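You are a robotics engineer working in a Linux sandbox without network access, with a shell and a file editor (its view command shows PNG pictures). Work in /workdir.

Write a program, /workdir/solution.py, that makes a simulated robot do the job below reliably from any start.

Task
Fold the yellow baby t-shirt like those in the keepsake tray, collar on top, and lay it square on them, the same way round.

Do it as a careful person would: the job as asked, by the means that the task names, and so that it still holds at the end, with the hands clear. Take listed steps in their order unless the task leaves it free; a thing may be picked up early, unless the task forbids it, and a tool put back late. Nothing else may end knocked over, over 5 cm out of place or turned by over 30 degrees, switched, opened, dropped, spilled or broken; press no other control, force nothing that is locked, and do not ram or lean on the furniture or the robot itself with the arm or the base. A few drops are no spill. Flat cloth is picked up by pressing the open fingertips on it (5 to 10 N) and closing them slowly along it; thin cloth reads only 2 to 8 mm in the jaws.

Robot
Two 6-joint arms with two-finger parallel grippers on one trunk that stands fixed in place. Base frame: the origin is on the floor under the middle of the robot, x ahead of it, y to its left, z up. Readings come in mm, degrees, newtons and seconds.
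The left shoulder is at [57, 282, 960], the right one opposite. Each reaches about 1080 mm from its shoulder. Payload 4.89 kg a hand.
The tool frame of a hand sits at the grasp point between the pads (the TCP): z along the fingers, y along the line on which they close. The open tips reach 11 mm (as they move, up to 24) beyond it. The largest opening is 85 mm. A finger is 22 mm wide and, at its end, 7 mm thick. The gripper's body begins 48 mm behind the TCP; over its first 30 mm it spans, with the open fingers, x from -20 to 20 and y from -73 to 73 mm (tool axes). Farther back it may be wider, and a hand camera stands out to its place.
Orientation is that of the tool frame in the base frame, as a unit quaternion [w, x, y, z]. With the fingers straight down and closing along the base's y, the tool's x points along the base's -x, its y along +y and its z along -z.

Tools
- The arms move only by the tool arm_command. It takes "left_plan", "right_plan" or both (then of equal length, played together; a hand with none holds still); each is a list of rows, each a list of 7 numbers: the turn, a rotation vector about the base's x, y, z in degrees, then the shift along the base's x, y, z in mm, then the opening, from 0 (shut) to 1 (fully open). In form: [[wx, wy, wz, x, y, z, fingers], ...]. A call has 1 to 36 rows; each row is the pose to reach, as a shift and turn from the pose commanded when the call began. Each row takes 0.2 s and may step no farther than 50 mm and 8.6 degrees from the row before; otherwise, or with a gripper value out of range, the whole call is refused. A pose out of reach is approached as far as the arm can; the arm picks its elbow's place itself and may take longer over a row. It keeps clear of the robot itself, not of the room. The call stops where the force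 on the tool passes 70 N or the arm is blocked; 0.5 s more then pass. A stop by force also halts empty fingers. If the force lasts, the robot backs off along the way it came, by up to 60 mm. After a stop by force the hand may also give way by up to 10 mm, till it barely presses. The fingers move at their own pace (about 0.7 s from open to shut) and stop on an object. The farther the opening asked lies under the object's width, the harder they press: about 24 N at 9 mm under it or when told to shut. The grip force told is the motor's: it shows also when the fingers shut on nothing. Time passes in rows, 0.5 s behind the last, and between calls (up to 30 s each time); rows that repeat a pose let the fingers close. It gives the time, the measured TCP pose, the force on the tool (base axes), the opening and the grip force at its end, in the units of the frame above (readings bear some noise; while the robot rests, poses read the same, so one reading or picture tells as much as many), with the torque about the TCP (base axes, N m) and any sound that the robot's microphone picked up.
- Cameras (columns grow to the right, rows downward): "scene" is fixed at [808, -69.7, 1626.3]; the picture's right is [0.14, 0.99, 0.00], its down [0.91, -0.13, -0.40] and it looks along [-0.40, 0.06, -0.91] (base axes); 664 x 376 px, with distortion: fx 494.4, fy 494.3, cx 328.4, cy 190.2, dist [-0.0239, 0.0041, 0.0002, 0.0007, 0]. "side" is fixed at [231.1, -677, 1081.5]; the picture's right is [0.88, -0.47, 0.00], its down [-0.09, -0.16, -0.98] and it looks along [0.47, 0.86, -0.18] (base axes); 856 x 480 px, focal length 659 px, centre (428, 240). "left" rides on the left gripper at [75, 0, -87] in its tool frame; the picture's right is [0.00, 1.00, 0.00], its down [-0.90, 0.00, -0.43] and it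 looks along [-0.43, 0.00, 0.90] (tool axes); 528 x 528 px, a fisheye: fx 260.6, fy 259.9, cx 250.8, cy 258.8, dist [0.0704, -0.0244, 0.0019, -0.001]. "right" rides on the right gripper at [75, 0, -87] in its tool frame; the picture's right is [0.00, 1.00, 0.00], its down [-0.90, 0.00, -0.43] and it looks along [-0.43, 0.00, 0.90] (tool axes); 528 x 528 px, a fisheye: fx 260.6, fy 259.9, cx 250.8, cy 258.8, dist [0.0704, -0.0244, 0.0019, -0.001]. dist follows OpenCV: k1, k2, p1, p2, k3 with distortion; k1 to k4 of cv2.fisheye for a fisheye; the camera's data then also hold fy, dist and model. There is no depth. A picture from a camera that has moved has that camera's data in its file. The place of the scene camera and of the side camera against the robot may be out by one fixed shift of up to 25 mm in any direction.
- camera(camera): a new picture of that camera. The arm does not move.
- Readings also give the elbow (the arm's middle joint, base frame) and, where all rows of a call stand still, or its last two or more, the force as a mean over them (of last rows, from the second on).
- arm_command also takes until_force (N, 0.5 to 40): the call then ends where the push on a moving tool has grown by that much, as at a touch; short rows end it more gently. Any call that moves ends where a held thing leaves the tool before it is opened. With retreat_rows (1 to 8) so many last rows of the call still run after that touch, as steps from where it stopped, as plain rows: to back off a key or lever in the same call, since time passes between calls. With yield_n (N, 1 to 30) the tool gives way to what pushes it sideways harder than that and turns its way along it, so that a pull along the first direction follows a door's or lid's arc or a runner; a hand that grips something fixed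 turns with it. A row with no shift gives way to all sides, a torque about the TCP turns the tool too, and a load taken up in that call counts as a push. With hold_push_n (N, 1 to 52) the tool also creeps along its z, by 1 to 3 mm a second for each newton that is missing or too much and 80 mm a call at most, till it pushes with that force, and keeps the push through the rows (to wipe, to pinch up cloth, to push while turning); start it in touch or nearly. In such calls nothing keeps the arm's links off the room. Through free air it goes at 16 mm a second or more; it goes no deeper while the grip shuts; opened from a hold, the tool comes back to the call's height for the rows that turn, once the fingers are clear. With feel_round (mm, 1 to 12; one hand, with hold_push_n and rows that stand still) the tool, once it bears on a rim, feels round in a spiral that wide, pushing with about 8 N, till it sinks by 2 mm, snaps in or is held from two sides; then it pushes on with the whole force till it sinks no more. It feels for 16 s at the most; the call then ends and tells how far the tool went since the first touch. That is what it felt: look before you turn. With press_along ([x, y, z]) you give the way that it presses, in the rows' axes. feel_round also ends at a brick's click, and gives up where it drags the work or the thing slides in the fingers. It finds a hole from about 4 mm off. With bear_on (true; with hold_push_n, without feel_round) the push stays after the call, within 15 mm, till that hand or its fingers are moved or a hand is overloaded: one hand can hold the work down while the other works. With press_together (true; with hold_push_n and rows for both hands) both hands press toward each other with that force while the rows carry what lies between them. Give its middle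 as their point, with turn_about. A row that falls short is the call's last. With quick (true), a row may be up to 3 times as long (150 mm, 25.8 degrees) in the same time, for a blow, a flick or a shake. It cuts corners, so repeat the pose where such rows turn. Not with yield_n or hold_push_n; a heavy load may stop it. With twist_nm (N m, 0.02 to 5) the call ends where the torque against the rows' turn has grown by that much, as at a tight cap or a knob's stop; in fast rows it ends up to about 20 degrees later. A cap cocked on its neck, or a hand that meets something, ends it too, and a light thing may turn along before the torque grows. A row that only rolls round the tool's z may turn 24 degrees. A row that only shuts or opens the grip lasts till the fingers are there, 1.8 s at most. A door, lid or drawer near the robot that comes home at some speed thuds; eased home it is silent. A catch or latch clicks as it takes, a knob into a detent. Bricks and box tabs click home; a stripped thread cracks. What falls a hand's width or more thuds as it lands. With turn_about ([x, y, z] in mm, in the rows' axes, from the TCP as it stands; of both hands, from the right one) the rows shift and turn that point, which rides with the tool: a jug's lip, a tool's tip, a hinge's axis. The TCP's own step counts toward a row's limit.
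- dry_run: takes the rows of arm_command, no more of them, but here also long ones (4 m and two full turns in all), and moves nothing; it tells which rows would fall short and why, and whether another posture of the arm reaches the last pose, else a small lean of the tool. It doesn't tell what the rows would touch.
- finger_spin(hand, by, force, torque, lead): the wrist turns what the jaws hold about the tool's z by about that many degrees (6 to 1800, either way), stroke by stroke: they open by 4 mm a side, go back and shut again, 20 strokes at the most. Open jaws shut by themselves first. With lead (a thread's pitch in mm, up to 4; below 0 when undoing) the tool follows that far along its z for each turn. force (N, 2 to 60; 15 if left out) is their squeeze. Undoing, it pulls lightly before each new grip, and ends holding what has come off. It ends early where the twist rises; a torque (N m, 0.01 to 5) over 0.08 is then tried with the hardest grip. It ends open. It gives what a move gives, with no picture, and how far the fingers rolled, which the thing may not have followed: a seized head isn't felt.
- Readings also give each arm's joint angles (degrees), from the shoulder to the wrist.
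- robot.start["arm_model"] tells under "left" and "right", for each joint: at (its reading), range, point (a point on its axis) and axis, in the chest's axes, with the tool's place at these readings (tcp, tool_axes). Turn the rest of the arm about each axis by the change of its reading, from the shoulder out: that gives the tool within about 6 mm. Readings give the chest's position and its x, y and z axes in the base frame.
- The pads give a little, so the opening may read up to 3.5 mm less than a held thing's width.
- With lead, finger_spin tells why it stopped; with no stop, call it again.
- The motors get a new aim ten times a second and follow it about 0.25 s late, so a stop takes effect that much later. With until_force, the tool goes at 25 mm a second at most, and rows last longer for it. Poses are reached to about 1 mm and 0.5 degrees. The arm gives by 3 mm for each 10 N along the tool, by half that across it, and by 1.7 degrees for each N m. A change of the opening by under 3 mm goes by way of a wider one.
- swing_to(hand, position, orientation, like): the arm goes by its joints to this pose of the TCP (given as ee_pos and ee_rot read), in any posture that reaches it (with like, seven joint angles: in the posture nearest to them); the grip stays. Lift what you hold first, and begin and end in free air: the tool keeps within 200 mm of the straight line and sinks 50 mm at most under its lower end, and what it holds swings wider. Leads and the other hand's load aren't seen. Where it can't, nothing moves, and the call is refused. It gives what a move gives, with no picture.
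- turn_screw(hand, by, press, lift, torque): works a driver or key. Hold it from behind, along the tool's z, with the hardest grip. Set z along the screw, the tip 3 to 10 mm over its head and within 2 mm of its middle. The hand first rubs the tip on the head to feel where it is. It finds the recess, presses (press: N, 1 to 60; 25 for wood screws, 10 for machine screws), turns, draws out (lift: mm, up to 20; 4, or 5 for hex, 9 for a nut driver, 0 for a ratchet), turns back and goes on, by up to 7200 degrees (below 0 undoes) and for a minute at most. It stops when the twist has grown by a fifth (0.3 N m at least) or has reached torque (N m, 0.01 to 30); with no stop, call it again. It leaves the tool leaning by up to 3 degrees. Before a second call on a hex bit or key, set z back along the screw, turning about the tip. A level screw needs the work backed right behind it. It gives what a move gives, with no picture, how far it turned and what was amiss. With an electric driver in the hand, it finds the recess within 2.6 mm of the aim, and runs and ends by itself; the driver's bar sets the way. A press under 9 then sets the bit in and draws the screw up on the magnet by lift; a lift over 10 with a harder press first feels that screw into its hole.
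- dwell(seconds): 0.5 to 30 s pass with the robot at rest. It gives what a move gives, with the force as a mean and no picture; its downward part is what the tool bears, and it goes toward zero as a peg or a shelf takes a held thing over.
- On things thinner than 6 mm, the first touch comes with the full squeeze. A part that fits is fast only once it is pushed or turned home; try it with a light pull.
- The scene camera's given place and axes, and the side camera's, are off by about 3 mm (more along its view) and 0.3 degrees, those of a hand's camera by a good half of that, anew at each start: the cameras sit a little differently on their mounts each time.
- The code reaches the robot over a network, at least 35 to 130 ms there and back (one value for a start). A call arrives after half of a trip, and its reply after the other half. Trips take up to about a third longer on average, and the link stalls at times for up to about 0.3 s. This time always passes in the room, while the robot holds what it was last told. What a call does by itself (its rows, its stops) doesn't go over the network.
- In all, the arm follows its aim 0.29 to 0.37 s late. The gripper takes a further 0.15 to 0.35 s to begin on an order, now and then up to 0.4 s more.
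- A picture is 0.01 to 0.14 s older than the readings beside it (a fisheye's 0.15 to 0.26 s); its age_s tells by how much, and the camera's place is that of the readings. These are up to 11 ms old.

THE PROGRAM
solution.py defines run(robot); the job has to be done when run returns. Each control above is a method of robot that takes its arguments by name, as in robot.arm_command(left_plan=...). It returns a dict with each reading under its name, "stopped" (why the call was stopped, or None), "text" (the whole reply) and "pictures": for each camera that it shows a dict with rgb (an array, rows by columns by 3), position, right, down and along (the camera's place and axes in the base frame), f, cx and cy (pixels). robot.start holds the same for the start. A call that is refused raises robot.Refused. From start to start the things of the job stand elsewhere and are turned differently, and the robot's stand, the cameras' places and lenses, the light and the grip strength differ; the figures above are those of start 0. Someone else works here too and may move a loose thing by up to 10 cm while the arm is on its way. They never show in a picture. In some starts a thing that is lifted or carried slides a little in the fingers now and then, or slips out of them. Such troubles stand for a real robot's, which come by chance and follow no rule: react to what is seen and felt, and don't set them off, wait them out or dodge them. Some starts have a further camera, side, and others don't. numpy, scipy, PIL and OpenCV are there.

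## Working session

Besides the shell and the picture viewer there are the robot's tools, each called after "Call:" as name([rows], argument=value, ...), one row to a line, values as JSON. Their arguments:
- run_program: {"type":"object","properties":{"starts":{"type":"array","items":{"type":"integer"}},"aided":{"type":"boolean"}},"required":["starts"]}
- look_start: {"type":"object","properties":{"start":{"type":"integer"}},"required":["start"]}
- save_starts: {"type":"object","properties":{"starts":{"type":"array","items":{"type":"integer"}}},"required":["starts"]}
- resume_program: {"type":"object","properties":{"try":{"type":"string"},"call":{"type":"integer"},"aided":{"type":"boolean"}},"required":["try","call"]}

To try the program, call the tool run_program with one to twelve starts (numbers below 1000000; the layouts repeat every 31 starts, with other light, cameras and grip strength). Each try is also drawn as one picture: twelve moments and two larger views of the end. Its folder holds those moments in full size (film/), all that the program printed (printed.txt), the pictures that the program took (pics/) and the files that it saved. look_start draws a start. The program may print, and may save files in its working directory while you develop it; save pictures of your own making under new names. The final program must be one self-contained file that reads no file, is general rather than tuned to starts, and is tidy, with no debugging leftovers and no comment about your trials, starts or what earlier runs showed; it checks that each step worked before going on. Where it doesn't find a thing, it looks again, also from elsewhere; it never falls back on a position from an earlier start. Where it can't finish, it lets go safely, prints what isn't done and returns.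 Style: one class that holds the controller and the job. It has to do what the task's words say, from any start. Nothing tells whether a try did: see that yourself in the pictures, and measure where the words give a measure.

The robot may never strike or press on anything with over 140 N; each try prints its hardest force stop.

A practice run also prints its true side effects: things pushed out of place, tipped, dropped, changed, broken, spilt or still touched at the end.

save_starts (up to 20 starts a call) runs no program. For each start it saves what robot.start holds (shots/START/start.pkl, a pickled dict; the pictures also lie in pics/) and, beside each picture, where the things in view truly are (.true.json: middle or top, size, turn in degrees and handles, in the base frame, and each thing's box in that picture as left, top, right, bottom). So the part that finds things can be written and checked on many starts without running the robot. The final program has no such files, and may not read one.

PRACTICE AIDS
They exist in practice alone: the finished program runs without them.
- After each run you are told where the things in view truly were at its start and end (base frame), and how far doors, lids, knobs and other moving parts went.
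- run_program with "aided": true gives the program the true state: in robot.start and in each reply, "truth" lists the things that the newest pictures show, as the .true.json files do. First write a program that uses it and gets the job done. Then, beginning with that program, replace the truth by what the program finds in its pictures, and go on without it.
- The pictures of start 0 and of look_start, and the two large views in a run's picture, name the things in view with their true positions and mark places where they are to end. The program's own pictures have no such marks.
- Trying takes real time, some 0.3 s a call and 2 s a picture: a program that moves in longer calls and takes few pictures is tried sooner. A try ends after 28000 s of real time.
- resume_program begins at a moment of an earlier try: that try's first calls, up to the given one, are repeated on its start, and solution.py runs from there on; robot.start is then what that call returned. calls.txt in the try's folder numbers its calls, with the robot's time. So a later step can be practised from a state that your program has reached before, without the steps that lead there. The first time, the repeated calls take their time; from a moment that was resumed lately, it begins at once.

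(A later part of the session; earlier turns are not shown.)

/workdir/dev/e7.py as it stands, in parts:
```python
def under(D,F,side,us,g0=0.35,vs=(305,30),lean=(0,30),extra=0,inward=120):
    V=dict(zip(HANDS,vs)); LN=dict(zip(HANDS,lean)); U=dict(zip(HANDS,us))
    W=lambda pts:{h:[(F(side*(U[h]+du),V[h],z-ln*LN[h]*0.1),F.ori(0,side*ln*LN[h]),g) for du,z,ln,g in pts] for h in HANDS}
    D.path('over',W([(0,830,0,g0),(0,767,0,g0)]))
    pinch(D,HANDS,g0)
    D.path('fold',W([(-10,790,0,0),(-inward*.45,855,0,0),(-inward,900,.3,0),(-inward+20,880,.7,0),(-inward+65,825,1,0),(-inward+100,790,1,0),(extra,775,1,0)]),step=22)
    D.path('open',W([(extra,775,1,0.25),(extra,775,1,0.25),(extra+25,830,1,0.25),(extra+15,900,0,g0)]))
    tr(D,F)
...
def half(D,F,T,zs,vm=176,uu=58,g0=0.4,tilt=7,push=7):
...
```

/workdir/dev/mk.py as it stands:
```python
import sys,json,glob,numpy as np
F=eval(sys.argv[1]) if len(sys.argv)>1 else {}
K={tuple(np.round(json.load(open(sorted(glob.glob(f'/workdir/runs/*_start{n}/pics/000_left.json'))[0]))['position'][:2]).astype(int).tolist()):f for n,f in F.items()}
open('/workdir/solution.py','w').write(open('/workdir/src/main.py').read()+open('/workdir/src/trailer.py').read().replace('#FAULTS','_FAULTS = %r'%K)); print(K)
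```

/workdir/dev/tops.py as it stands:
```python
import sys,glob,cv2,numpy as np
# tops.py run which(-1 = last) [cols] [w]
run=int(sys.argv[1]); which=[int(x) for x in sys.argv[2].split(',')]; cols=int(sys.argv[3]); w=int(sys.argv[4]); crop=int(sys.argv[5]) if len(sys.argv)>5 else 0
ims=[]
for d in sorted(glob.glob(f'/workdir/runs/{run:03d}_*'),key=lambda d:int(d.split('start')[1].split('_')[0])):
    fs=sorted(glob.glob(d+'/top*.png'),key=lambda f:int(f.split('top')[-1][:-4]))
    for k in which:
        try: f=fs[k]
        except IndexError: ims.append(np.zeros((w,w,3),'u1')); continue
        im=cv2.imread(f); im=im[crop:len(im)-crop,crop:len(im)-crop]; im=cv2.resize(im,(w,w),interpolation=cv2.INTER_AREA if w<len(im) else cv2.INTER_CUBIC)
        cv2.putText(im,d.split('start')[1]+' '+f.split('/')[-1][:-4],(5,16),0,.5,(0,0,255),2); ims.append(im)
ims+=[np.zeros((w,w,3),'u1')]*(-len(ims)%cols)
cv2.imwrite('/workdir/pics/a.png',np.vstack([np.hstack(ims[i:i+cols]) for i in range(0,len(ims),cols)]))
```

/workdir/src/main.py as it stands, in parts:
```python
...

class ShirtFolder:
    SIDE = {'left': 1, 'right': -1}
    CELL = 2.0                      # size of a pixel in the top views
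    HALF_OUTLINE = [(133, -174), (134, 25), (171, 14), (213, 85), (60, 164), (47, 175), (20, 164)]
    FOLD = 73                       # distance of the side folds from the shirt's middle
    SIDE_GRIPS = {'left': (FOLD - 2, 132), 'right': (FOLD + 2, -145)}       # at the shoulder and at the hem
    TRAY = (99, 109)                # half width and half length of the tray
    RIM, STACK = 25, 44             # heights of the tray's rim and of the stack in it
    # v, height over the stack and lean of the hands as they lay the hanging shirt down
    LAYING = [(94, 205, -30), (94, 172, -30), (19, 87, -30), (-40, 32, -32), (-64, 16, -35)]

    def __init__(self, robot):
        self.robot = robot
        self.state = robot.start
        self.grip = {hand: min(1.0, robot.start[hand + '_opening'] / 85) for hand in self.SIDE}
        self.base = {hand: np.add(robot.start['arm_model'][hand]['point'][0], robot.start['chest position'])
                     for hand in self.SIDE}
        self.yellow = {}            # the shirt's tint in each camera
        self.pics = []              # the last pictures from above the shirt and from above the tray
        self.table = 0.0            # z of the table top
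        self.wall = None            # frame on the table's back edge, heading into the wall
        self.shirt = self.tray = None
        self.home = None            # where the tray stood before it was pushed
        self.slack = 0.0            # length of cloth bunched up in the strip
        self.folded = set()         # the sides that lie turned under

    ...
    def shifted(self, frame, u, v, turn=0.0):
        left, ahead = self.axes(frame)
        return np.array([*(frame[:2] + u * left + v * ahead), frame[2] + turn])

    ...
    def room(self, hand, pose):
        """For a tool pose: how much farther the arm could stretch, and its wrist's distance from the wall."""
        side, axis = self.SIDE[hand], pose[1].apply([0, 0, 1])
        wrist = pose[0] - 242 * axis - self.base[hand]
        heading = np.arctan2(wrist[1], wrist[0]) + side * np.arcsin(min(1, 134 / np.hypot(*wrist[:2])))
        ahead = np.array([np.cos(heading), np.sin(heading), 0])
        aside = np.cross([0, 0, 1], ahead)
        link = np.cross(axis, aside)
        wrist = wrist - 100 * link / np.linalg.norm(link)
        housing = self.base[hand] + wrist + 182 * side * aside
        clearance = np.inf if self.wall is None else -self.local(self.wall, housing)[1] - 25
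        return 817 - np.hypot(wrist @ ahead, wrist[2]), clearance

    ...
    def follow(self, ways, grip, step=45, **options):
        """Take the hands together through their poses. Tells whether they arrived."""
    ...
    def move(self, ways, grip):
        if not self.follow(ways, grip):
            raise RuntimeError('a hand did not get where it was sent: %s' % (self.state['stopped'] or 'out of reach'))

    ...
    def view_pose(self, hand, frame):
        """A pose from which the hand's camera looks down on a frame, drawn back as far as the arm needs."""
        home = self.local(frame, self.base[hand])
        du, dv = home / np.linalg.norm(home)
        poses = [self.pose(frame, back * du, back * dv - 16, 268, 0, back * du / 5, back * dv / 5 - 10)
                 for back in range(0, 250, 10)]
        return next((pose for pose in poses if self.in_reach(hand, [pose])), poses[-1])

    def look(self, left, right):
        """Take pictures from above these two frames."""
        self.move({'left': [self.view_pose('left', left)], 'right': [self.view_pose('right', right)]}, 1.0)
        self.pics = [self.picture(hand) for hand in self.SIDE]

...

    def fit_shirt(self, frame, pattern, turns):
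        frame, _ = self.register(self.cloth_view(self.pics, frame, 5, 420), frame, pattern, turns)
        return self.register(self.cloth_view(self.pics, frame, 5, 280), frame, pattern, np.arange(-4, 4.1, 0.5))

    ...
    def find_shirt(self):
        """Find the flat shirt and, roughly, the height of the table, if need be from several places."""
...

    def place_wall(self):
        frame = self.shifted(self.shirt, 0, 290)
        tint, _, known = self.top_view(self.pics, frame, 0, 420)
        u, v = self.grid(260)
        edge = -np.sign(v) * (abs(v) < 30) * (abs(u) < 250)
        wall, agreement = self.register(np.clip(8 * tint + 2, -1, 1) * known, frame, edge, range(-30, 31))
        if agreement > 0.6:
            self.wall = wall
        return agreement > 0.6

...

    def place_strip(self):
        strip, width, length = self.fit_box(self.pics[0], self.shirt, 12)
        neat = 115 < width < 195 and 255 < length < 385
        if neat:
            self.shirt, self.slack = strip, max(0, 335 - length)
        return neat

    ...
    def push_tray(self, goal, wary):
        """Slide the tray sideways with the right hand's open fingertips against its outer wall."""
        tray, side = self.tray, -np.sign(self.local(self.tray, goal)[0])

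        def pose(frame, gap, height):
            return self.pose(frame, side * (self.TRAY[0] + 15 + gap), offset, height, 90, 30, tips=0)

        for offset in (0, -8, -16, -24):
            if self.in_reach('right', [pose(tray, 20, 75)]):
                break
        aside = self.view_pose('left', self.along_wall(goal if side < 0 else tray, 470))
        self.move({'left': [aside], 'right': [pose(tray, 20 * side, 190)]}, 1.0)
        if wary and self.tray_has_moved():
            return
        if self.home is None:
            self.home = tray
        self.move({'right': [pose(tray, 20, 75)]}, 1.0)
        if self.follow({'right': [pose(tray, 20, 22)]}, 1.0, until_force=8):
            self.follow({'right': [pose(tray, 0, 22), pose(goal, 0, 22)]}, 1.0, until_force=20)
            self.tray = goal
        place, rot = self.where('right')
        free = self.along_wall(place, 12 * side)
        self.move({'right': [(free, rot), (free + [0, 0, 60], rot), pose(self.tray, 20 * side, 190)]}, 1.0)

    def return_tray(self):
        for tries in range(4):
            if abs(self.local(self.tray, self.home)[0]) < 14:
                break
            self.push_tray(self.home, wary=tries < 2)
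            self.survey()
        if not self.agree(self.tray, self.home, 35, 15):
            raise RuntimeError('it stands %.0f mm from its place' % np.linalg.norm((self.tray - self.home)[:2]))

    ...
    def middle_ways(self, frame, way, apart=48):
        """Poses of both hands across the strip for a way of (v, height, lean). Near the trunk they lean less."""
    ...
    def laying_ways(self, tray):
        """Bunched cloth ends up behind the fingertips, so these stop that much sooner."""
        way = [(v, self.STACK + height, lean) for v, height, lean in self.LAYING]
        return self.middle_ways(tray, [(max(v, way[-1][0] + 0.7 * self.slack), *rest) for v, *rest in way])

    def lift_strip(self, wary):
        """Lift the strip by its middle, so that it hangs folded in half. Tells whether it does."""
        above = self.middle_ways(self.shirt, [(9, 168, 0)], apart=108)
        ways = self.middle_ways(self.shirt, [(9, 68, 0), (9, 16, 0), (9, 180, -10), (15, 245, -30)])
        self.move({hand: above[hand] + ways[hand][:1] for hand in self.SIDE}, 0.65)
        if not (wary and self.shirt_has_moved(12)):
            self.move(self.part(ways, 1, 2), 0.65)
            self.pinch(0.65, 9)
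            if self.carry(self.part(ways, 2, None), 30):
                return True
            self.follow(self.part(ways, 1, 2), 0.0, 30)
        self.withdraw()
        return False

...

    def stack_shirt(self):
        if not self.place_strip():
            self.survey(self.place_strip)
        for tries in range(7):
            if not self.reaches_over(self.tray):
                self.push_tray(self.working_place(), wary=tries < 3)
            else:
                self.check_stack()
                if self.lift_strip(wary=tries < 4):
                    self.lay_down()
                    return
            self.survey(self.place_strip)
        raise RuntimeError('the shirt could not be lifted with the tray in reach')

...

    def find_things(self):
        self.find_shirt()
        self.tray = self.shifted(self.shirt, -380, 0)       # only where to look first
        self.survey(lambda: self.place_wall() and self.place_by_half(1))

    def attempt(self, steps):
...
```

Call:
run_program(starts=[1013,1014,1015,1016,1018,1019,1020,1021,1022,1031,1040,1042])

```text
start 1013: the program ran to its end; ended at 124 s after 63 calls; force stops 0; side effects: none; picture: runs/021_start1013/film.png
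truly, at the start (base frame, mm): yellow baby t-shirt middle [651.0, 18.0, 742.0], its own corners (two of the hem, then the upper outer ends) [[424.0, 13.0, 742.0], [588.0, -200.0, 744.0], [847.0, -94.0, 743.0], [592.0, 237.0, 743.0]], the middle of its top edge [778.0, 116.0, 742.0], 100% lying open; folded cream baby top middle [867.0, -253.0, 774.0], turned -39.0 degrees; folded blue baby top middle [869.0, -245.0, 754.0], turned -41.0 degrees
truly, at the end (base frame, mm): yellow baby t-shirt middle [864.0, -253.0, 799.0], its own corners (two of the hem, then the upper outer ends) [[888.0, -153.0, 790.0], [958.0, -216.0, 793.0], [866.0, -227.0, 802.0], [879.0, -221.0, 791.0]], the middle of its top edge [917.0, -199.0, 802.0], 27% lying open; folded cream baby top middle [869.0, -253.0, 774.0], turned -40.0 degrees; folded blue baby top middle [871.0, -245.0, 754.0], turned -41.0 degrees; cream keepsake tray middle [869.0, -248.0, 752.0], turned -40.0 degrees; green twine spool middle [1184.0, -244.0, 765.0], turned 135.0 degrees
The shirt lies folded on the stack.

start 1014: the program ran to its end; ended at 124 s after 63 calls; force stops 0; side effects: none; picture: runs/021_start1014/film.png
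truly, at the start (base frame, mm): yellow baby t-shirt middle [655.0, -19.0, 742.0], its own corners (two of the hem, then the upper outer ends) [[431.0, -52.0, 742.0], [621.0, -243.0, 744.0], [865.0, -106.0, 743.0], [570.0, 190.0, 743.0]], the middle of its top edge [769.0, 94.0, 742.0], 100% lying open; folded cream baby top middle [847.0, -302.0, 774.0], turned -44.0 degrees; folded blue baby top middle [851.0, -296.0, 754.0], turned -45.0 degrees; cream keepsake tray middle [848.0, -297.0, 752.0], turned -44.0 degrees
truly, at the end (base frame, mm): yellow baby t-shirt middle [842.0, -303.0, 797.0], its own corners (two of the hem, then the upper outer ends) [[877.0, -200.0, 793.0], [931.0, -275.0, 797.0], [826.0, -270.0, 797.0], [891.0, -330.0, 796.0]], the middle of its top edge [899.0, -242.0, 798.0], 26% lying open; folded cream baby top middle [849.0, -305.0, 774.0], turned -44.0 degrees; folded blue baby top middle [852.0, -300.0, 754.0], turned -46.0 degrees; cream keepsake tray middle [849.0, -300.0, 752.0], turned -45.0 degrees; green twine spool middle [1184.0, -244.0, 765.0], turned 135.0 degrees
The shirt lies folded on the stack.

start 1015: the program ran to its end; ended at 122 s after 63 calls; force stops 0; side effects: none; picture: runs/021_start1015/film.png
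truly, at the start (base frame, mm): yellow baby t-shirt middle [693.0, 37.0, 742.0], its own corners (two of the hem, then the upper outer ends) [[472.0, -11.0, 742.0], [674.0, -188.0, 744.0], [908.0, -35.0, 743.0], [594.0, 241.0, 743.0]], the middle of its top edge [799.0, 158.0, 742.0], 100% lying open; folded cream baby top middle [908.0, -249.0, 774.0], turned -42.0 degrees; folded blue baby top middle [912.0, -242.0, 754.0], turned -43.0 degrees; cream keepsake tray middle [909.0, -244.0, 752.0], turned -43.0 degrees
truly, at the end (base frame, mm): yellow baby t-shirt middle [905.0, -252.0, 797.0], its own corners (two of the hem, then the upper outer ends) [[943.0, -157.0, 790.0], [991.0, -218.0, 797.0], [895.0, -231.0, 796.0], [952.0, -272.0, 795.0]], the middle of its top edge [962.0, -192.0, 791.0], 27% lying open; folded cream baby top middle [910.0, -249.0, 774.0], turned -43.0 degrees; folded blue baby top middle [914.0, -243.0, 754.0], turned -44.0 degrees; cream keepsake tray middle [911.0, -244.0, 752.0], turned -43.0 degrees; green twine spool middle [1184.0, -244.0, 765.0], turned 135.0 degrees
The shirt lies folded on the stack.

start 1016: the program ran to its end; ended at 120 s after 64 calls; force stops 0; side effects: none; picture: runs/021_start1016/film.png
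truly, at the start (base frame, mm): yellow baby t-shirt middle [596.0, 64.0, 742.0], its own corners (two of the hem, then the upper outer ends) [[370.0, 55.0, 742.0], [538.0, -155.0, 744.0], [795.0, -45.0, 743.0], [534.0, 282.0, 743.0]], the middle of its top edge [722.0, 164.0, 742.0], 100% lying open
truly, at the end (base frame, mm): yellow baby t-shirt middle [908.0, -222.0, 798.0], its own corners (two of the hem, then the upper outer ends) [[927.0, -121.0, 786.0], [986.0, -168.0, 793.0], [884.0, -183.0, 800.0], [956.0, -231.0, 800.0]], the middle of its top edge [948.0, -151.0, 796.0], 27% lying open; folded cream baby top middle [915.0, -222.0, 774.0], turned -32.0 degrees; folded blue baby top middle [914.0, -212.0, 754.0], turned -33.0 degrees; cream keepsake tray middle [915.0, -217.0, 752.0], turned -32.0 degrees; green twine spool middle [1184.0, -244.0, 765.0], turned 135.0 degrees
The shirt lies folded on the stack.

start 1018: the program ran to its end; ended at 124 s after 63 calls; force stops 0; side effects: none; picture: runs/021_start1018/film.png
truly, at the start (base frame, mm): yellow baby t-shirt middle [626.0, 47.0, 742.0], its own corners (two of the hem, then the upper outer ends) [[409.0, -19.0, 742.0], [625.0, -180.0, 744.0], [846.0, -8.0, 743.0], [511.0, 242.0, 743.0]], the middle of its top edge [722.0, 176.0, 742.0], 100% lying open; folded cream baby top middle [923.0, -223.0, 774.0], turned -50.0 degrees; folded blue baby top middle [929.0, -222.0, 754.0], turned -52.0 degrees; cream keepsake tray middle [924.0, -218.0, 752.0], turned -51.0 degrees
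truly, at the end (base frame, mm): yellow baby t-shirt middle [916.0, -225.0, 799.0], its own corners (two of the hem, then the upper outer ends) [[953.0, -122.0, 788.0], [1002.0, -203.0, 790.0], [917.0, -203.0, 796.0], [952.0, -243.0, 799.0]], the middle of its top edge [983.0, -176.0, 800.0], 26% lying open; folded cream baby top middle [922.0, -224.0, 774.0], turned -51.0 degrees; folded blue baby top middle [928.0, -223.0, 754.0], turned -52.0 degrees; cream keepsake tray middle [923.0, -219.0, 752.0], turned -51.0 degrees; green twine spool middle [1184.0, -244.0, 765.0], turned 135.0 degrees
The shirt lies folded on the stack.

start 1019: the program ran to its end; ended at 119 s after 64 calls; force stops 0; side effects: none; picture: runs/021_start1019/film.png
truly, at the start (base frame, mm): yellow baby t-shirt middle [630.0, 59.0, 742.0], its own corners (two of the hem, then the upper outer ends) [[404.0, 63.0, 742.0], [560.0, -156.0, 744.0], [823.0, -60.0, 743.0], [580.0, 280.0, 743.0]], the middle of its top edge [761.0, 153.0, 742.0], 100% lying open; folded cream baby top middle [862.0, -287.0, 774.0], turned -39.0 degrees; folded blue baby top middle [863.0, -279.0, 754.0], turned -40.0 degrees; cream keepsake tray middle [862.0, -283.0, 752.0], turned -40.0 degrees
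truly, at the end (base frame, mm): yellow baby t-shirt middle [853.0, -290.0, 796.0], its own corners (two of the hem, then the upper outer ends) [[874.0, -180.0, 793.0], [936.0, -249.0, 793.0], [859.0, -251.0, 797.0], [897.0, -284.0, 798.0]], the middle of its top edge [900.0, -224.0, 799.0], 29% lying open; folded cream baby top middle [863.0, -289.0, 774.0], turned -40.0 degrees; folded blue baby top middle [865.0, -281.0, 754.0], turned -41.0 degrees; cream keepsake tray middle [863.0, -284.0, 752.0], turned -41.0 degrees; green twine spool middle [1184.0, -244.0, 765.0], turned 135.0 degrees
The shirt lies folded on the stack.

start 1020: the program ran to its end; ended at 119 s after 63 calls; force stops 0; side effects: none; picture: runs/021_start1020/film.png
truly, at the start (base frame, mm): yellow baby t-shirt middle [645.0, 28.0, 742.0], its own corners (two of the hem, then the upper outer ends) [[420.0, 1.0, 742.0], [604.0, -195.0, 744.0], [852.0, -65.0, 743.0], [565.0, 240.0, 743.0]], the middle of its top edge [762.0, 138.0, 742.0], 100% lying open; folded cream baby top middle [910.0, -240.0, 774.0], turned -45.0 degrees
truly, at the end (base frame, mm): yellow baby t-shirt middle [903.0, -239.0, 798.0], its own corners (two of the hem, then the upper outer ends) [[927.0, -130.0, 788.0], [984.0, -213.0, 796.0], [897.0, -205.0, 799.0], [944.0, -245.0, 793.0]], the middle of its top edge [955.0, -178.0, 790.0], 27% lying open; folded cream baby top middle [913.0, -240.0, 774.0], turned -44.0 degrees; folded blue baby top middle [917.0, -236.0, 754.0], turned -45.0 degrees; cream keepsake tray middle [914.0, -236.0, 752.0], turned -45.0 degrees; green twine spool middle [1184.0, -244.0, 765.0], turned 135.0 degrees
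The shirt lies folded on the stack.

start 1021: the program ran to its end; ended at 127 s after 63 calls; force stops 0; side effects: none; picture: runs/021_start1021/film.png
truly, at the start (base frame, mm): yellow baby t-shirt middle [663.0, 51.0, 742.0], its own corners (two of the hem, then the upper outer ends) [[440.0, 9.0, 742.0], [637.0, -174.0, 744.0], [876.0, -27.0, 743.0], [569.0, 257.0, 743.0]], the middle of its top edge [772.0, 169.0, 742.0], 100% lying open; folded cream baby top middle [916.0, -253.0, 774.0], turned -44.0 degrees; folded blue baby top middle [919.0, -249.0, 754.0], turned -46.0 degrees; cream keepsake tray middle [916.0, -249.0, 752.0], turned -45.0 degrees
truly, at the end (base frame, mm): yellow baby t-shirt middle [910.0, -259.0, 797.0], its own corners (two of the hem, then the upper outer ends) [[921.0, -195.0, 813.0], [1006.0, -236.0, 791.0], [928.0, -218.0, 804.0], [937.0, -227.0, 789.0]], the middle of its top edge [974.0, -209.0, 791.0], 28% lying open; folded cream baby top middle [917.0, -254.0, 774.0], turned -45.0 degrees; folded blue baby top middle [920.0, -250.0, 754.0], turned -46.0 degrees; cream keepsake tray middle [918.0, -250.0, 752.0], turned -45.0 degrees; green twine spool middle [1184.0, -244.0, 765.0], turned 135.0 degrees
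The shirt lies folded on the stack.

start 1022: the program ran to its end; ended at 120 s after 63 calls; force stops 0; side effects: none; picture: runs/021_start1022/film.png
truly, at the start (base frame, mm): yellow baby t-shirt middle [658.0, 79.0, 742.0], its own corners (two of the hem, then the upper outer ends) [[432.0, 89.0, 742.0], [583.0, -134.0, 744.0], [848.0, -45.0, 743.0], [614.0, 301.0, 743.0]], the middle of its top edge [792.0, 169.0, 742.0], 100% lying open; folded cream baby top middle [866.0, -237.0, 774.0], turned -45.0 degrees; folded blue baby top middle [870.0, -233.0, 754.0], turned -46.0 degrees; cream keepsake tray middle [867.0, -233.0, 752.0], turned -46.0 degrees
truly, at the end (base frame, mm): yellow baby t-shirt middle [860.0, -240.0, 797.0], its own corners (two of the hem, then the upper outer ends) [[900.0, -138.0, 794.0], [968.0, -237.0, 797.0], [850.0, -217.0, 796.0], [902.0, -260.0, 793.0]], the middle of its top edge [914.0, -179.0, 793.0], 28% lying open; folded cream baby top middle [869.0, -241.0, 774.0], turned -46.0 degrees; folded blue baby top middle [872.0, -237.0, 754.0], turned -47.0 degrees; cream keepsake tray middle [869.0, -236.0, 752.0], turned -46.0 degrees
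The shirt lies folded on the stack.

start 1031: the program ran to its end; ended at 133 s after 65 calls; force stops 0; side effects: none; picture: runs/021_start1031/film.png
truly, at the start (base frame, mm): yellow baby t-shirt middle [531.0, -350.0, 742.0], its own corners (two of the hem, then the upper outer ends) [[348.0, -216.0, 742.0], [350.0, -486.0, 744.0], [620.0, -558.0, 743.0], [617.0, -140.0, 743.0]], the middle of its top edge [692.0, -349.0, 742.0], 100% lying open; folded cream baby top middle [416.0, -719.0, 774.0], turned -86.0 degrees; folded blue baby top middle [423.0, -716.0, 754.0], turned -88.0 degrees; cream keepsake tray middle [419.0, -716.0, 752.0], turned -87.0 degrees
truly, at the end (base frame, mm): yellow baby t-shirt middle [410.0, -709.0, 798.0], its own corners (two of the hem, then the upper outer ends) [[499.0, -641.0, 788.0], [474.0, -742.0, 800.0], [422.0, -693.0, 794.0], [439.0, -744.0, 793.0]], the middle of its top edge [490.0, -706.0, 793.0], 27% lying open; folded cream baby top middle [418.0, -716.0, 774.0], turned -86.0 degrees; folded blue baby top middle [425.0, -713.0, 754.0], turned -88.0 degrees; cream keepsake tray middle [421.0, -713.0, 752.0], turned -87.0 degrees; green twine spool middle [665.0, -910.0, 765.0], turned 90.0 degrees
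The shirt lies folded on the stack.

start 1040: the program ran to its end; ended at 140 s after 64 calls; force stops 0; side effects: none; picture: runs/021_start1040/film.png
truly, at the start (base frame, mm): yellow baby t-shirt middle [479.0, -345.0, 742.0], its own corners (two of the hem, then the upper outer ends) [[290.0, -220.0, 742.0], [304.0, -489.0, 744.0], [578.0, -549.0, 743.0], [555.0, -131.0, 743.0]], the middle of its top edge [639.0, -336.0, 742.0], 100% lying open; folded cream baby top middle [453.0, -698.0, 774.0], turned -80.0 degrees; folded blue baby top middle [459.0, -690.0, 754.0], turned -81.0 degrees; cream keepsake tray middle [456.0, -694.0, 752.0], turned -80.0 degrees
truly, at the end (base frame, mm): yellow baby t-shirt middle [450.0, -695.0, 798.0], its own corners (two of the hem, then the upper outer ends) [[525.0, -655.0, 796.0], [537.0, -724.0, 791.0], [477.0, -665.0, 805.0], [489.0, -687.0, 791.0]], the middle of its top edge [530.0, -683.0, 797.0], 28% lying open; folded cream baby top middle [456.0, -696.0, 774.0], turned -80.0 degrees; folded blue baby top middle [463.0, -688.0, 754.0], turned -82.0 degrees; cream keepsake tray middle [460.0, -692.0, 752.0], turned -81.0 degrees; green twine spool middle [665.0, -910.0, 765.0], turned 90.0 degrees
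The shirt lies folded on the stack.

start 1042: the program ran to its end; ended at 140 s after 64 calls; force stops 0; side effects: none; picture: runs/021_start1042/film.png
truly, at the start (base frame, mm): yellow baby t-shirt middle [473.0, -300.0, 742.0], its own corners (two of the hem, then the upper outer ends) [[314.0, -139.0, 742.0], [272.0, -405.0, 744.0], [527.0, -520.0, 743.0], [592.0, -108.0, 743.0]], the middle of its top edge [632.0, -325.0, 742.0], 100% lying open; folded cream baby top middle [429.0, -698.0, 774.0], turned -86.0 degrees; folded blue baby top middle [436.0, -694.0, 754.0], turned -87.0 degrees; cream keepsake tray middle [432.0, -695.0, 752.0], turned -87.0 degrees
truly, at the end (base frame, mm): yellow baby t-shirt middle [422.0, -692.0, 798.0], its own corners (two of the hem, then the upper outer ends) [[520.0, -647.0, 793.0], [502.0, -726.0, 796.0], [459.0, -672.0, 805.0], [453.0, -711.0, 794.0]], the middle of its top edge [502.0, -683.0, 795.0], 27% lying open; folded cream baby top middle [431.0, -700.0, 774.0], turned -87.0 degrees; folded blue baby top middle [439.0, -697.0, 754.0], turned -88.0 degrees; cream keepsake tray middle [435.0, -697.0, 752.0], turned -87.0 degrees; green twine spool middle [665.0, -910.0, 765.0], turned 90.0 degrees
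The shirt lies folded on the stack.
```

```bash
cd /workdir; cat > dev/summ2.sh <<'EOF'
cd /workdir; R=$(printf %03d $1)
grep -E "STOP|TEXT|REFUSED" runs/${R}_*/log.txt | cut -c1-200 | head
for d in runs/${R}_*; do echo ${d#*start} $(grep " edge" $d/log.txt | awk '{printf "e%d..%d ",$(NF-2),$(NF-1)}') mv$(grep -c "has_moved.*True" $d/log.txt) $(grep " rel" $d/log.txt | head -1 | sed 's/.*\] [-0-9.]* \[/[/; s/widths.*//') $(grep " rel" $d/log.txt | tail -1 | cut -c12-); done
EOF
bash dev/summ2.sh 21; python3 dev/tops.py 21 -1 4 400 85
```

```text
1013 e71..81 e77..81 mv0 [152.0, 342.0] rel [-1.4, -2.0] 1.15 [168.0, 170.0] widths [160, 168, 162, 154, 146, 138]
1014 e63..71 e69..77 mv0 [146.0, 342.0] rel [1.9, 1.0] 1.92 [156.0, 170.0] widths [154, 154, 148, 140, 138, 134]
1015 e67..71 e67..75 mv0 [148.0, 342.0] rel [-4.7, -1.0] -1.66 [154.0, 176.0] widths [148, 150, 150, 142, 136, 130]
1016 e61..69 e65..75 mv0 [150.0, 342.0] rel [3.5, -1.0] 1.97 [154.0, 172.0] widths [154, 154, 150, 144, 140, 130]
1018 e67..71 e65..73 mv0 [146.0, 338.0] rel [-0.4, -1.0] 2.0 [158.0, 174.0] widths [150, 152, 146, 144, 138, 108]
1019 e67..73 e71..79 mv0 [154.0, 342.0] rel [3.5, -5.0] 4.28 [172.0, 176.0] widths [156, 172, 162, 154, 146, 118]
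1020 e61..69 e65..75 mv0 [150.0, 336.0] rel [5.2, -4.0] 4.01 [160.0, 172.0] widths [156, 158, 152, 146, 142, 124]
1021 e75..79 e73..79 mv0 [150.0, 342.0] rel [-1.5, -8.0] 0.36 [178.0, 170.0] widths [166, 178, 166, 154, 148, 128]
1022 e67..71 e61..73 mv0 [148.0, 338.0] rel [1.3, -2.9] -3.79 [172.0, 168.0] widths [172, 166, 154, 140, 134, 110]
1031 e63..71 e63..75 mv0 [148.0, 342.0] rel [2.3, -8.0] 2.11 [164.0, 166.0] widths [158, 158, 156, 148, 142, 100]
1040 e69..73 e71..75 mv0 [148.0, 338.0] rel [-0.4, -5.0] 3.98 [174.0, 170.0] widths [160, 172, 166, 156, 148, 116]
1042 e67..73 e69..73 mv0 [148.0, 340.0] rel [5.7, -6.0] 1.65 [168.0, 176.0] widths [148, 168, 160, 156, 148, 74]
```

View /workdir/pics/a.png

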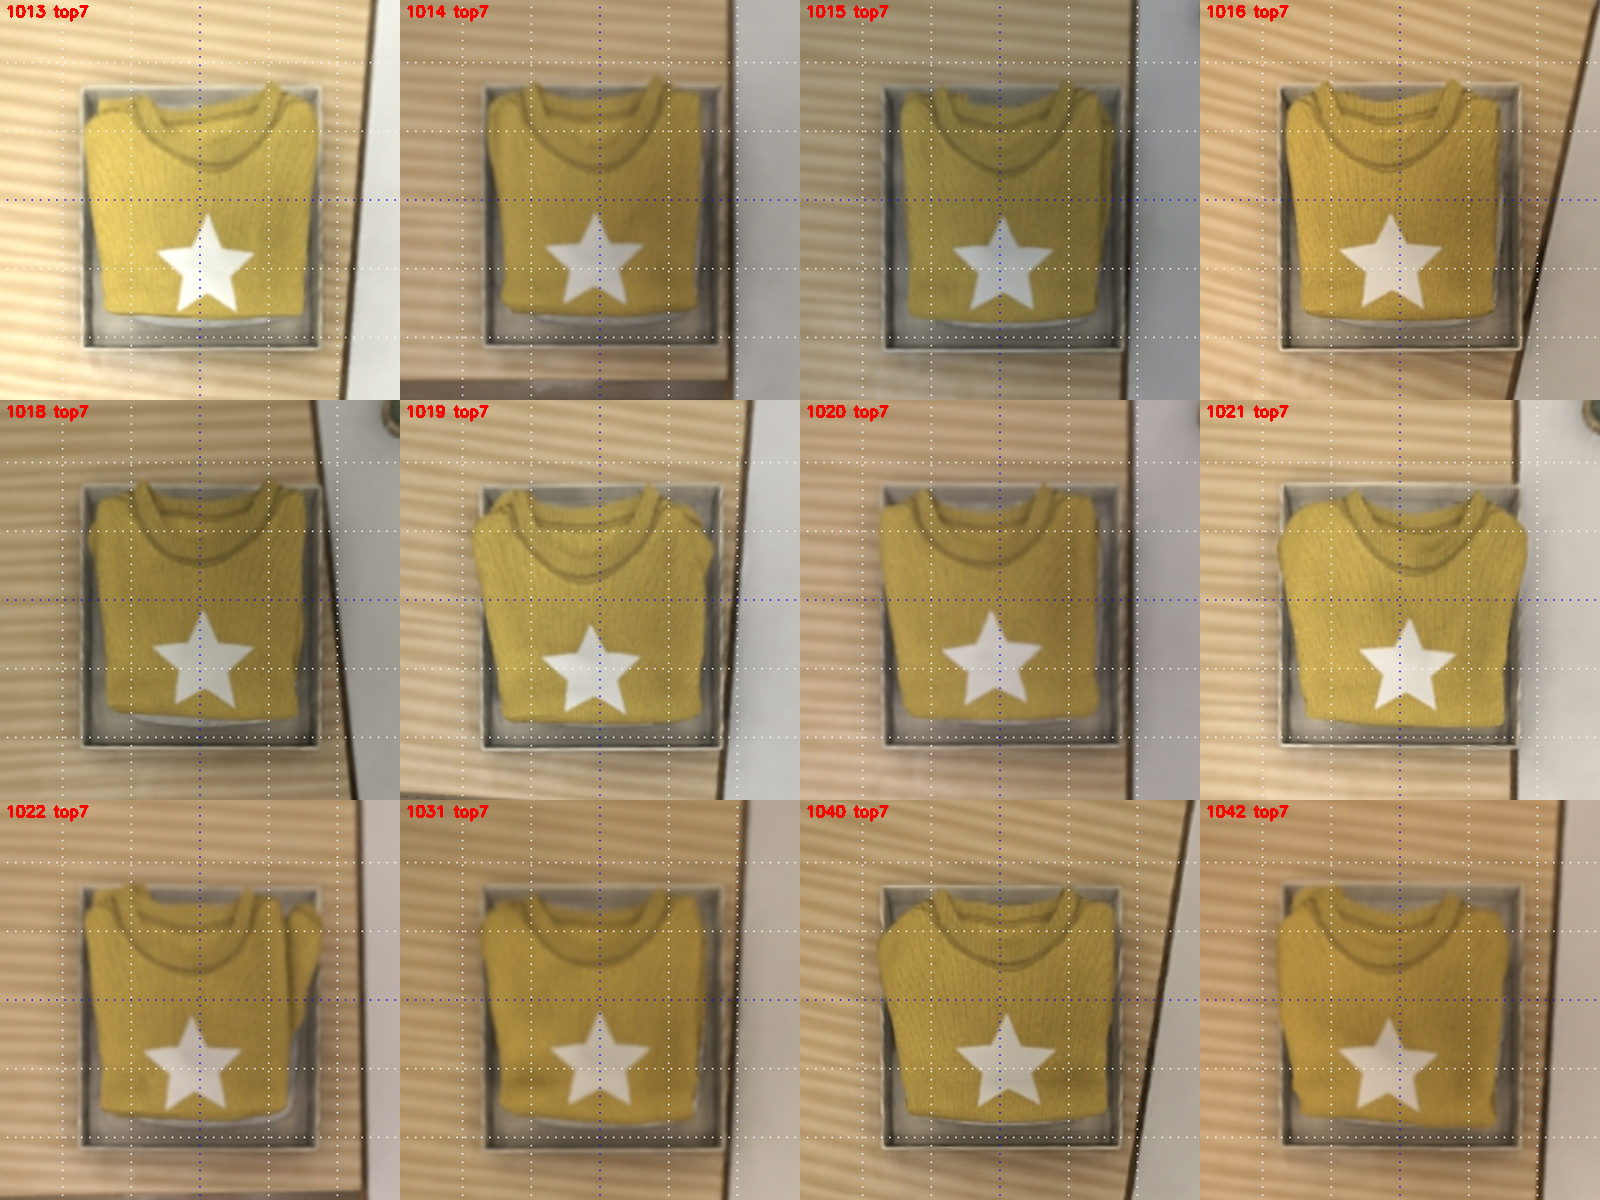

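```bash
cd /workdir && python3 - <<'EOF'
s=open('src/main.py').read()
def rep(a,b):
    global s
    assert s.count(a)==1,(s.count(a),a); s=s.replace(a,b)
a=s.index("class ShirtFolder:"); b=s.index("    def __init__")
s=s[:a]+'''class ShirtFolder:
    """The controller of both arms and the job that they do."""

    SIDE = {'left': 1, 'right': -1}
    CELL = 2.0                      # size of a pixel in the top views
    FOLD = 72                       # distance of the side folds from the shirt's middle
    TRAY = (99, 109)                # half width and half length of the tray
    RIM, STACK = 25, 44             # heights of the tray's rim and of the stack in it
    # (u, v) of the flat shirt's left half, from the hem to the collar
    HALF_OUTLINE = [(133, -174), (134, 25), (171, 14), (213, 85), (60, 164), (47, 175), (20, 164)]
    # where the hands take a side: the left one at the shoulder, the right one at the hem
    SIDE_GRIPS = {'left': (FOLD - 3, 132), 'right': (FOLD + 2, -145)}
    # v, height over the stack and lean of the hands as they lay the hanging shirt down
    LAYING = [(96, 205, -30), (96, 172, -30), (21, 87, -30), (-38, 32, -32), (-63, 16, -35)]

'''+s[b:]
rep('''        self.shirt = self.tray = None
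''','''        self.shirt = None           # frames of the shirt and the tray as last measured
        self.tray = None
''')
rep('''        """For a tool pose: how much farther the arm could stretch, and its wrist's distance from the wall."""
''','''        """For a tool pose: how much farther the arm could stretch, and its wrist's distance from the wall.

        The wrist's joints lie 242 behind the TCP and 100 apart, 134 beside the plane of the arm.
        """
''')
rep('''        """Take pictures from above these two frames."""
        self.move({'left': [self.view_pose('left', left)], 'right': [self.view_pose('right', right)]}, 1.0)
''','''        """Take pictures from above these two frames, or from as near to there as the arms get."""
        self.follow({'left': [self.view_pose('left', left)], 'right': [self.view_pose('right', right)]}, 1.0)
        if self.state['stopped']:
            raise RuntimeError('a hand was stopped: %s' % self.state['stopped'])
''')
a=s.index('        way = [(v, self.STACK + height, lean) for v, height, lean in self.LAYING]\n'); b=s.index("    def lift_strip")
s=s[:a]+'''        end = self.LAYING[-1][0] + 0.7 * self.slack
        return self.middle_ways(tray, [(max(v, end), self.STACK + height, lean) for v, height, lean in self.LAYING])

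'''+s[b:]
rep('''        """Lift the strip by its middle, so that it hangs folded in half. Tells whether it does."""
        above = self.middle_ways(self.shirt, [(9, 168, 0)], apart=108)
        ways = self.middle_ways(self.shirt, [(9, 68, 0), (9, 16, 0), (9, 180, -10), (15, 245, -30)])
''','''        """Lift the strip by its middle, so that it hangs folded in half. Tells whether it does.

        The hem's half is left a little longer, for the collar to rest on.
        """
        above = self.middle_ways(self.shirt, [(13, 168, 0)], apart=108)
        ways = self.middle_ways(self.shirt, [(13, 68, 0), (13, 16, 0), (13, 180, -10), (19, 245, -30)])
''')
rep('''        """Slide the tray sideways with the right hand's open fingertips against its outer wall."""
''','''        """Slide the tray sideways with the right hand's open fingertips against its outer wall.

        A wary hand looks once more from close by, and leaves a tray alone that is no longer where it was.
        """
''')
rep('''    def stack_shirt(self):
''','''    def stack_shirt(self):
        """Bring the tray within reach and lay the strip on the stack, measuring anew after each try."""
''')
rep('''    def place_wall(self):
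''','''    def place_wall(self):
        """Place the line behind the shirt where the wooden table meets the pale wall."""
''')
rep('''    def place_strip(self):
''','''    def place_strip(self):
        """Place the shirt with both its sides turned under."""
''')
rep('''    def fit_shirt(self, frame, pattern, turns):
''','''    def fit_shirt(self, frame, pattern, turns):
        """Fit a pattern of the shirt to the last pictures, first coarsely and then finely."""
''')
rep('''    def find_things(self):
        self.find_shirt()
        self.tray = self.shifted(self.shirt, -380, 0)       # only where to look first
''','''    def find_things(self):
        """Find the shirt, then search for the tray, beginning to the shirt's right."""
        self.find_shirt()
        self.tray = self.shifted(self.shirt, -380, 0)
''')
rep('''    def return_tray(self):
''','''    def return_tray(self):
        """Push the tray back to where it stood."""
''')
open('src/main.py','w').write(s)
EOF
awk 'length>120{print FILENAME": "FNR}' src/main.py; python3 dev/mk.py "{129:[('slip',3,'left',1)],144:[('tray',4,35,30)]}" && python3 -m py_compile solution.py; python3 -c "print([(n,n%31) for n in (2016,2018,2020,2022,2024,2026,2028,2030,2032,2034)])"
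```

```text
{(404, 290): [('slip', 3, 'left', 1)], (471, 130): [('tray', 4, 35, 30)]}
[(2016, 1), (2018, 3), (2020, 5), (2022, 7), (2024, 9), (2026, 11), (2028, 13), (2030, 15), (2032, 17), (2034, 19)]
```

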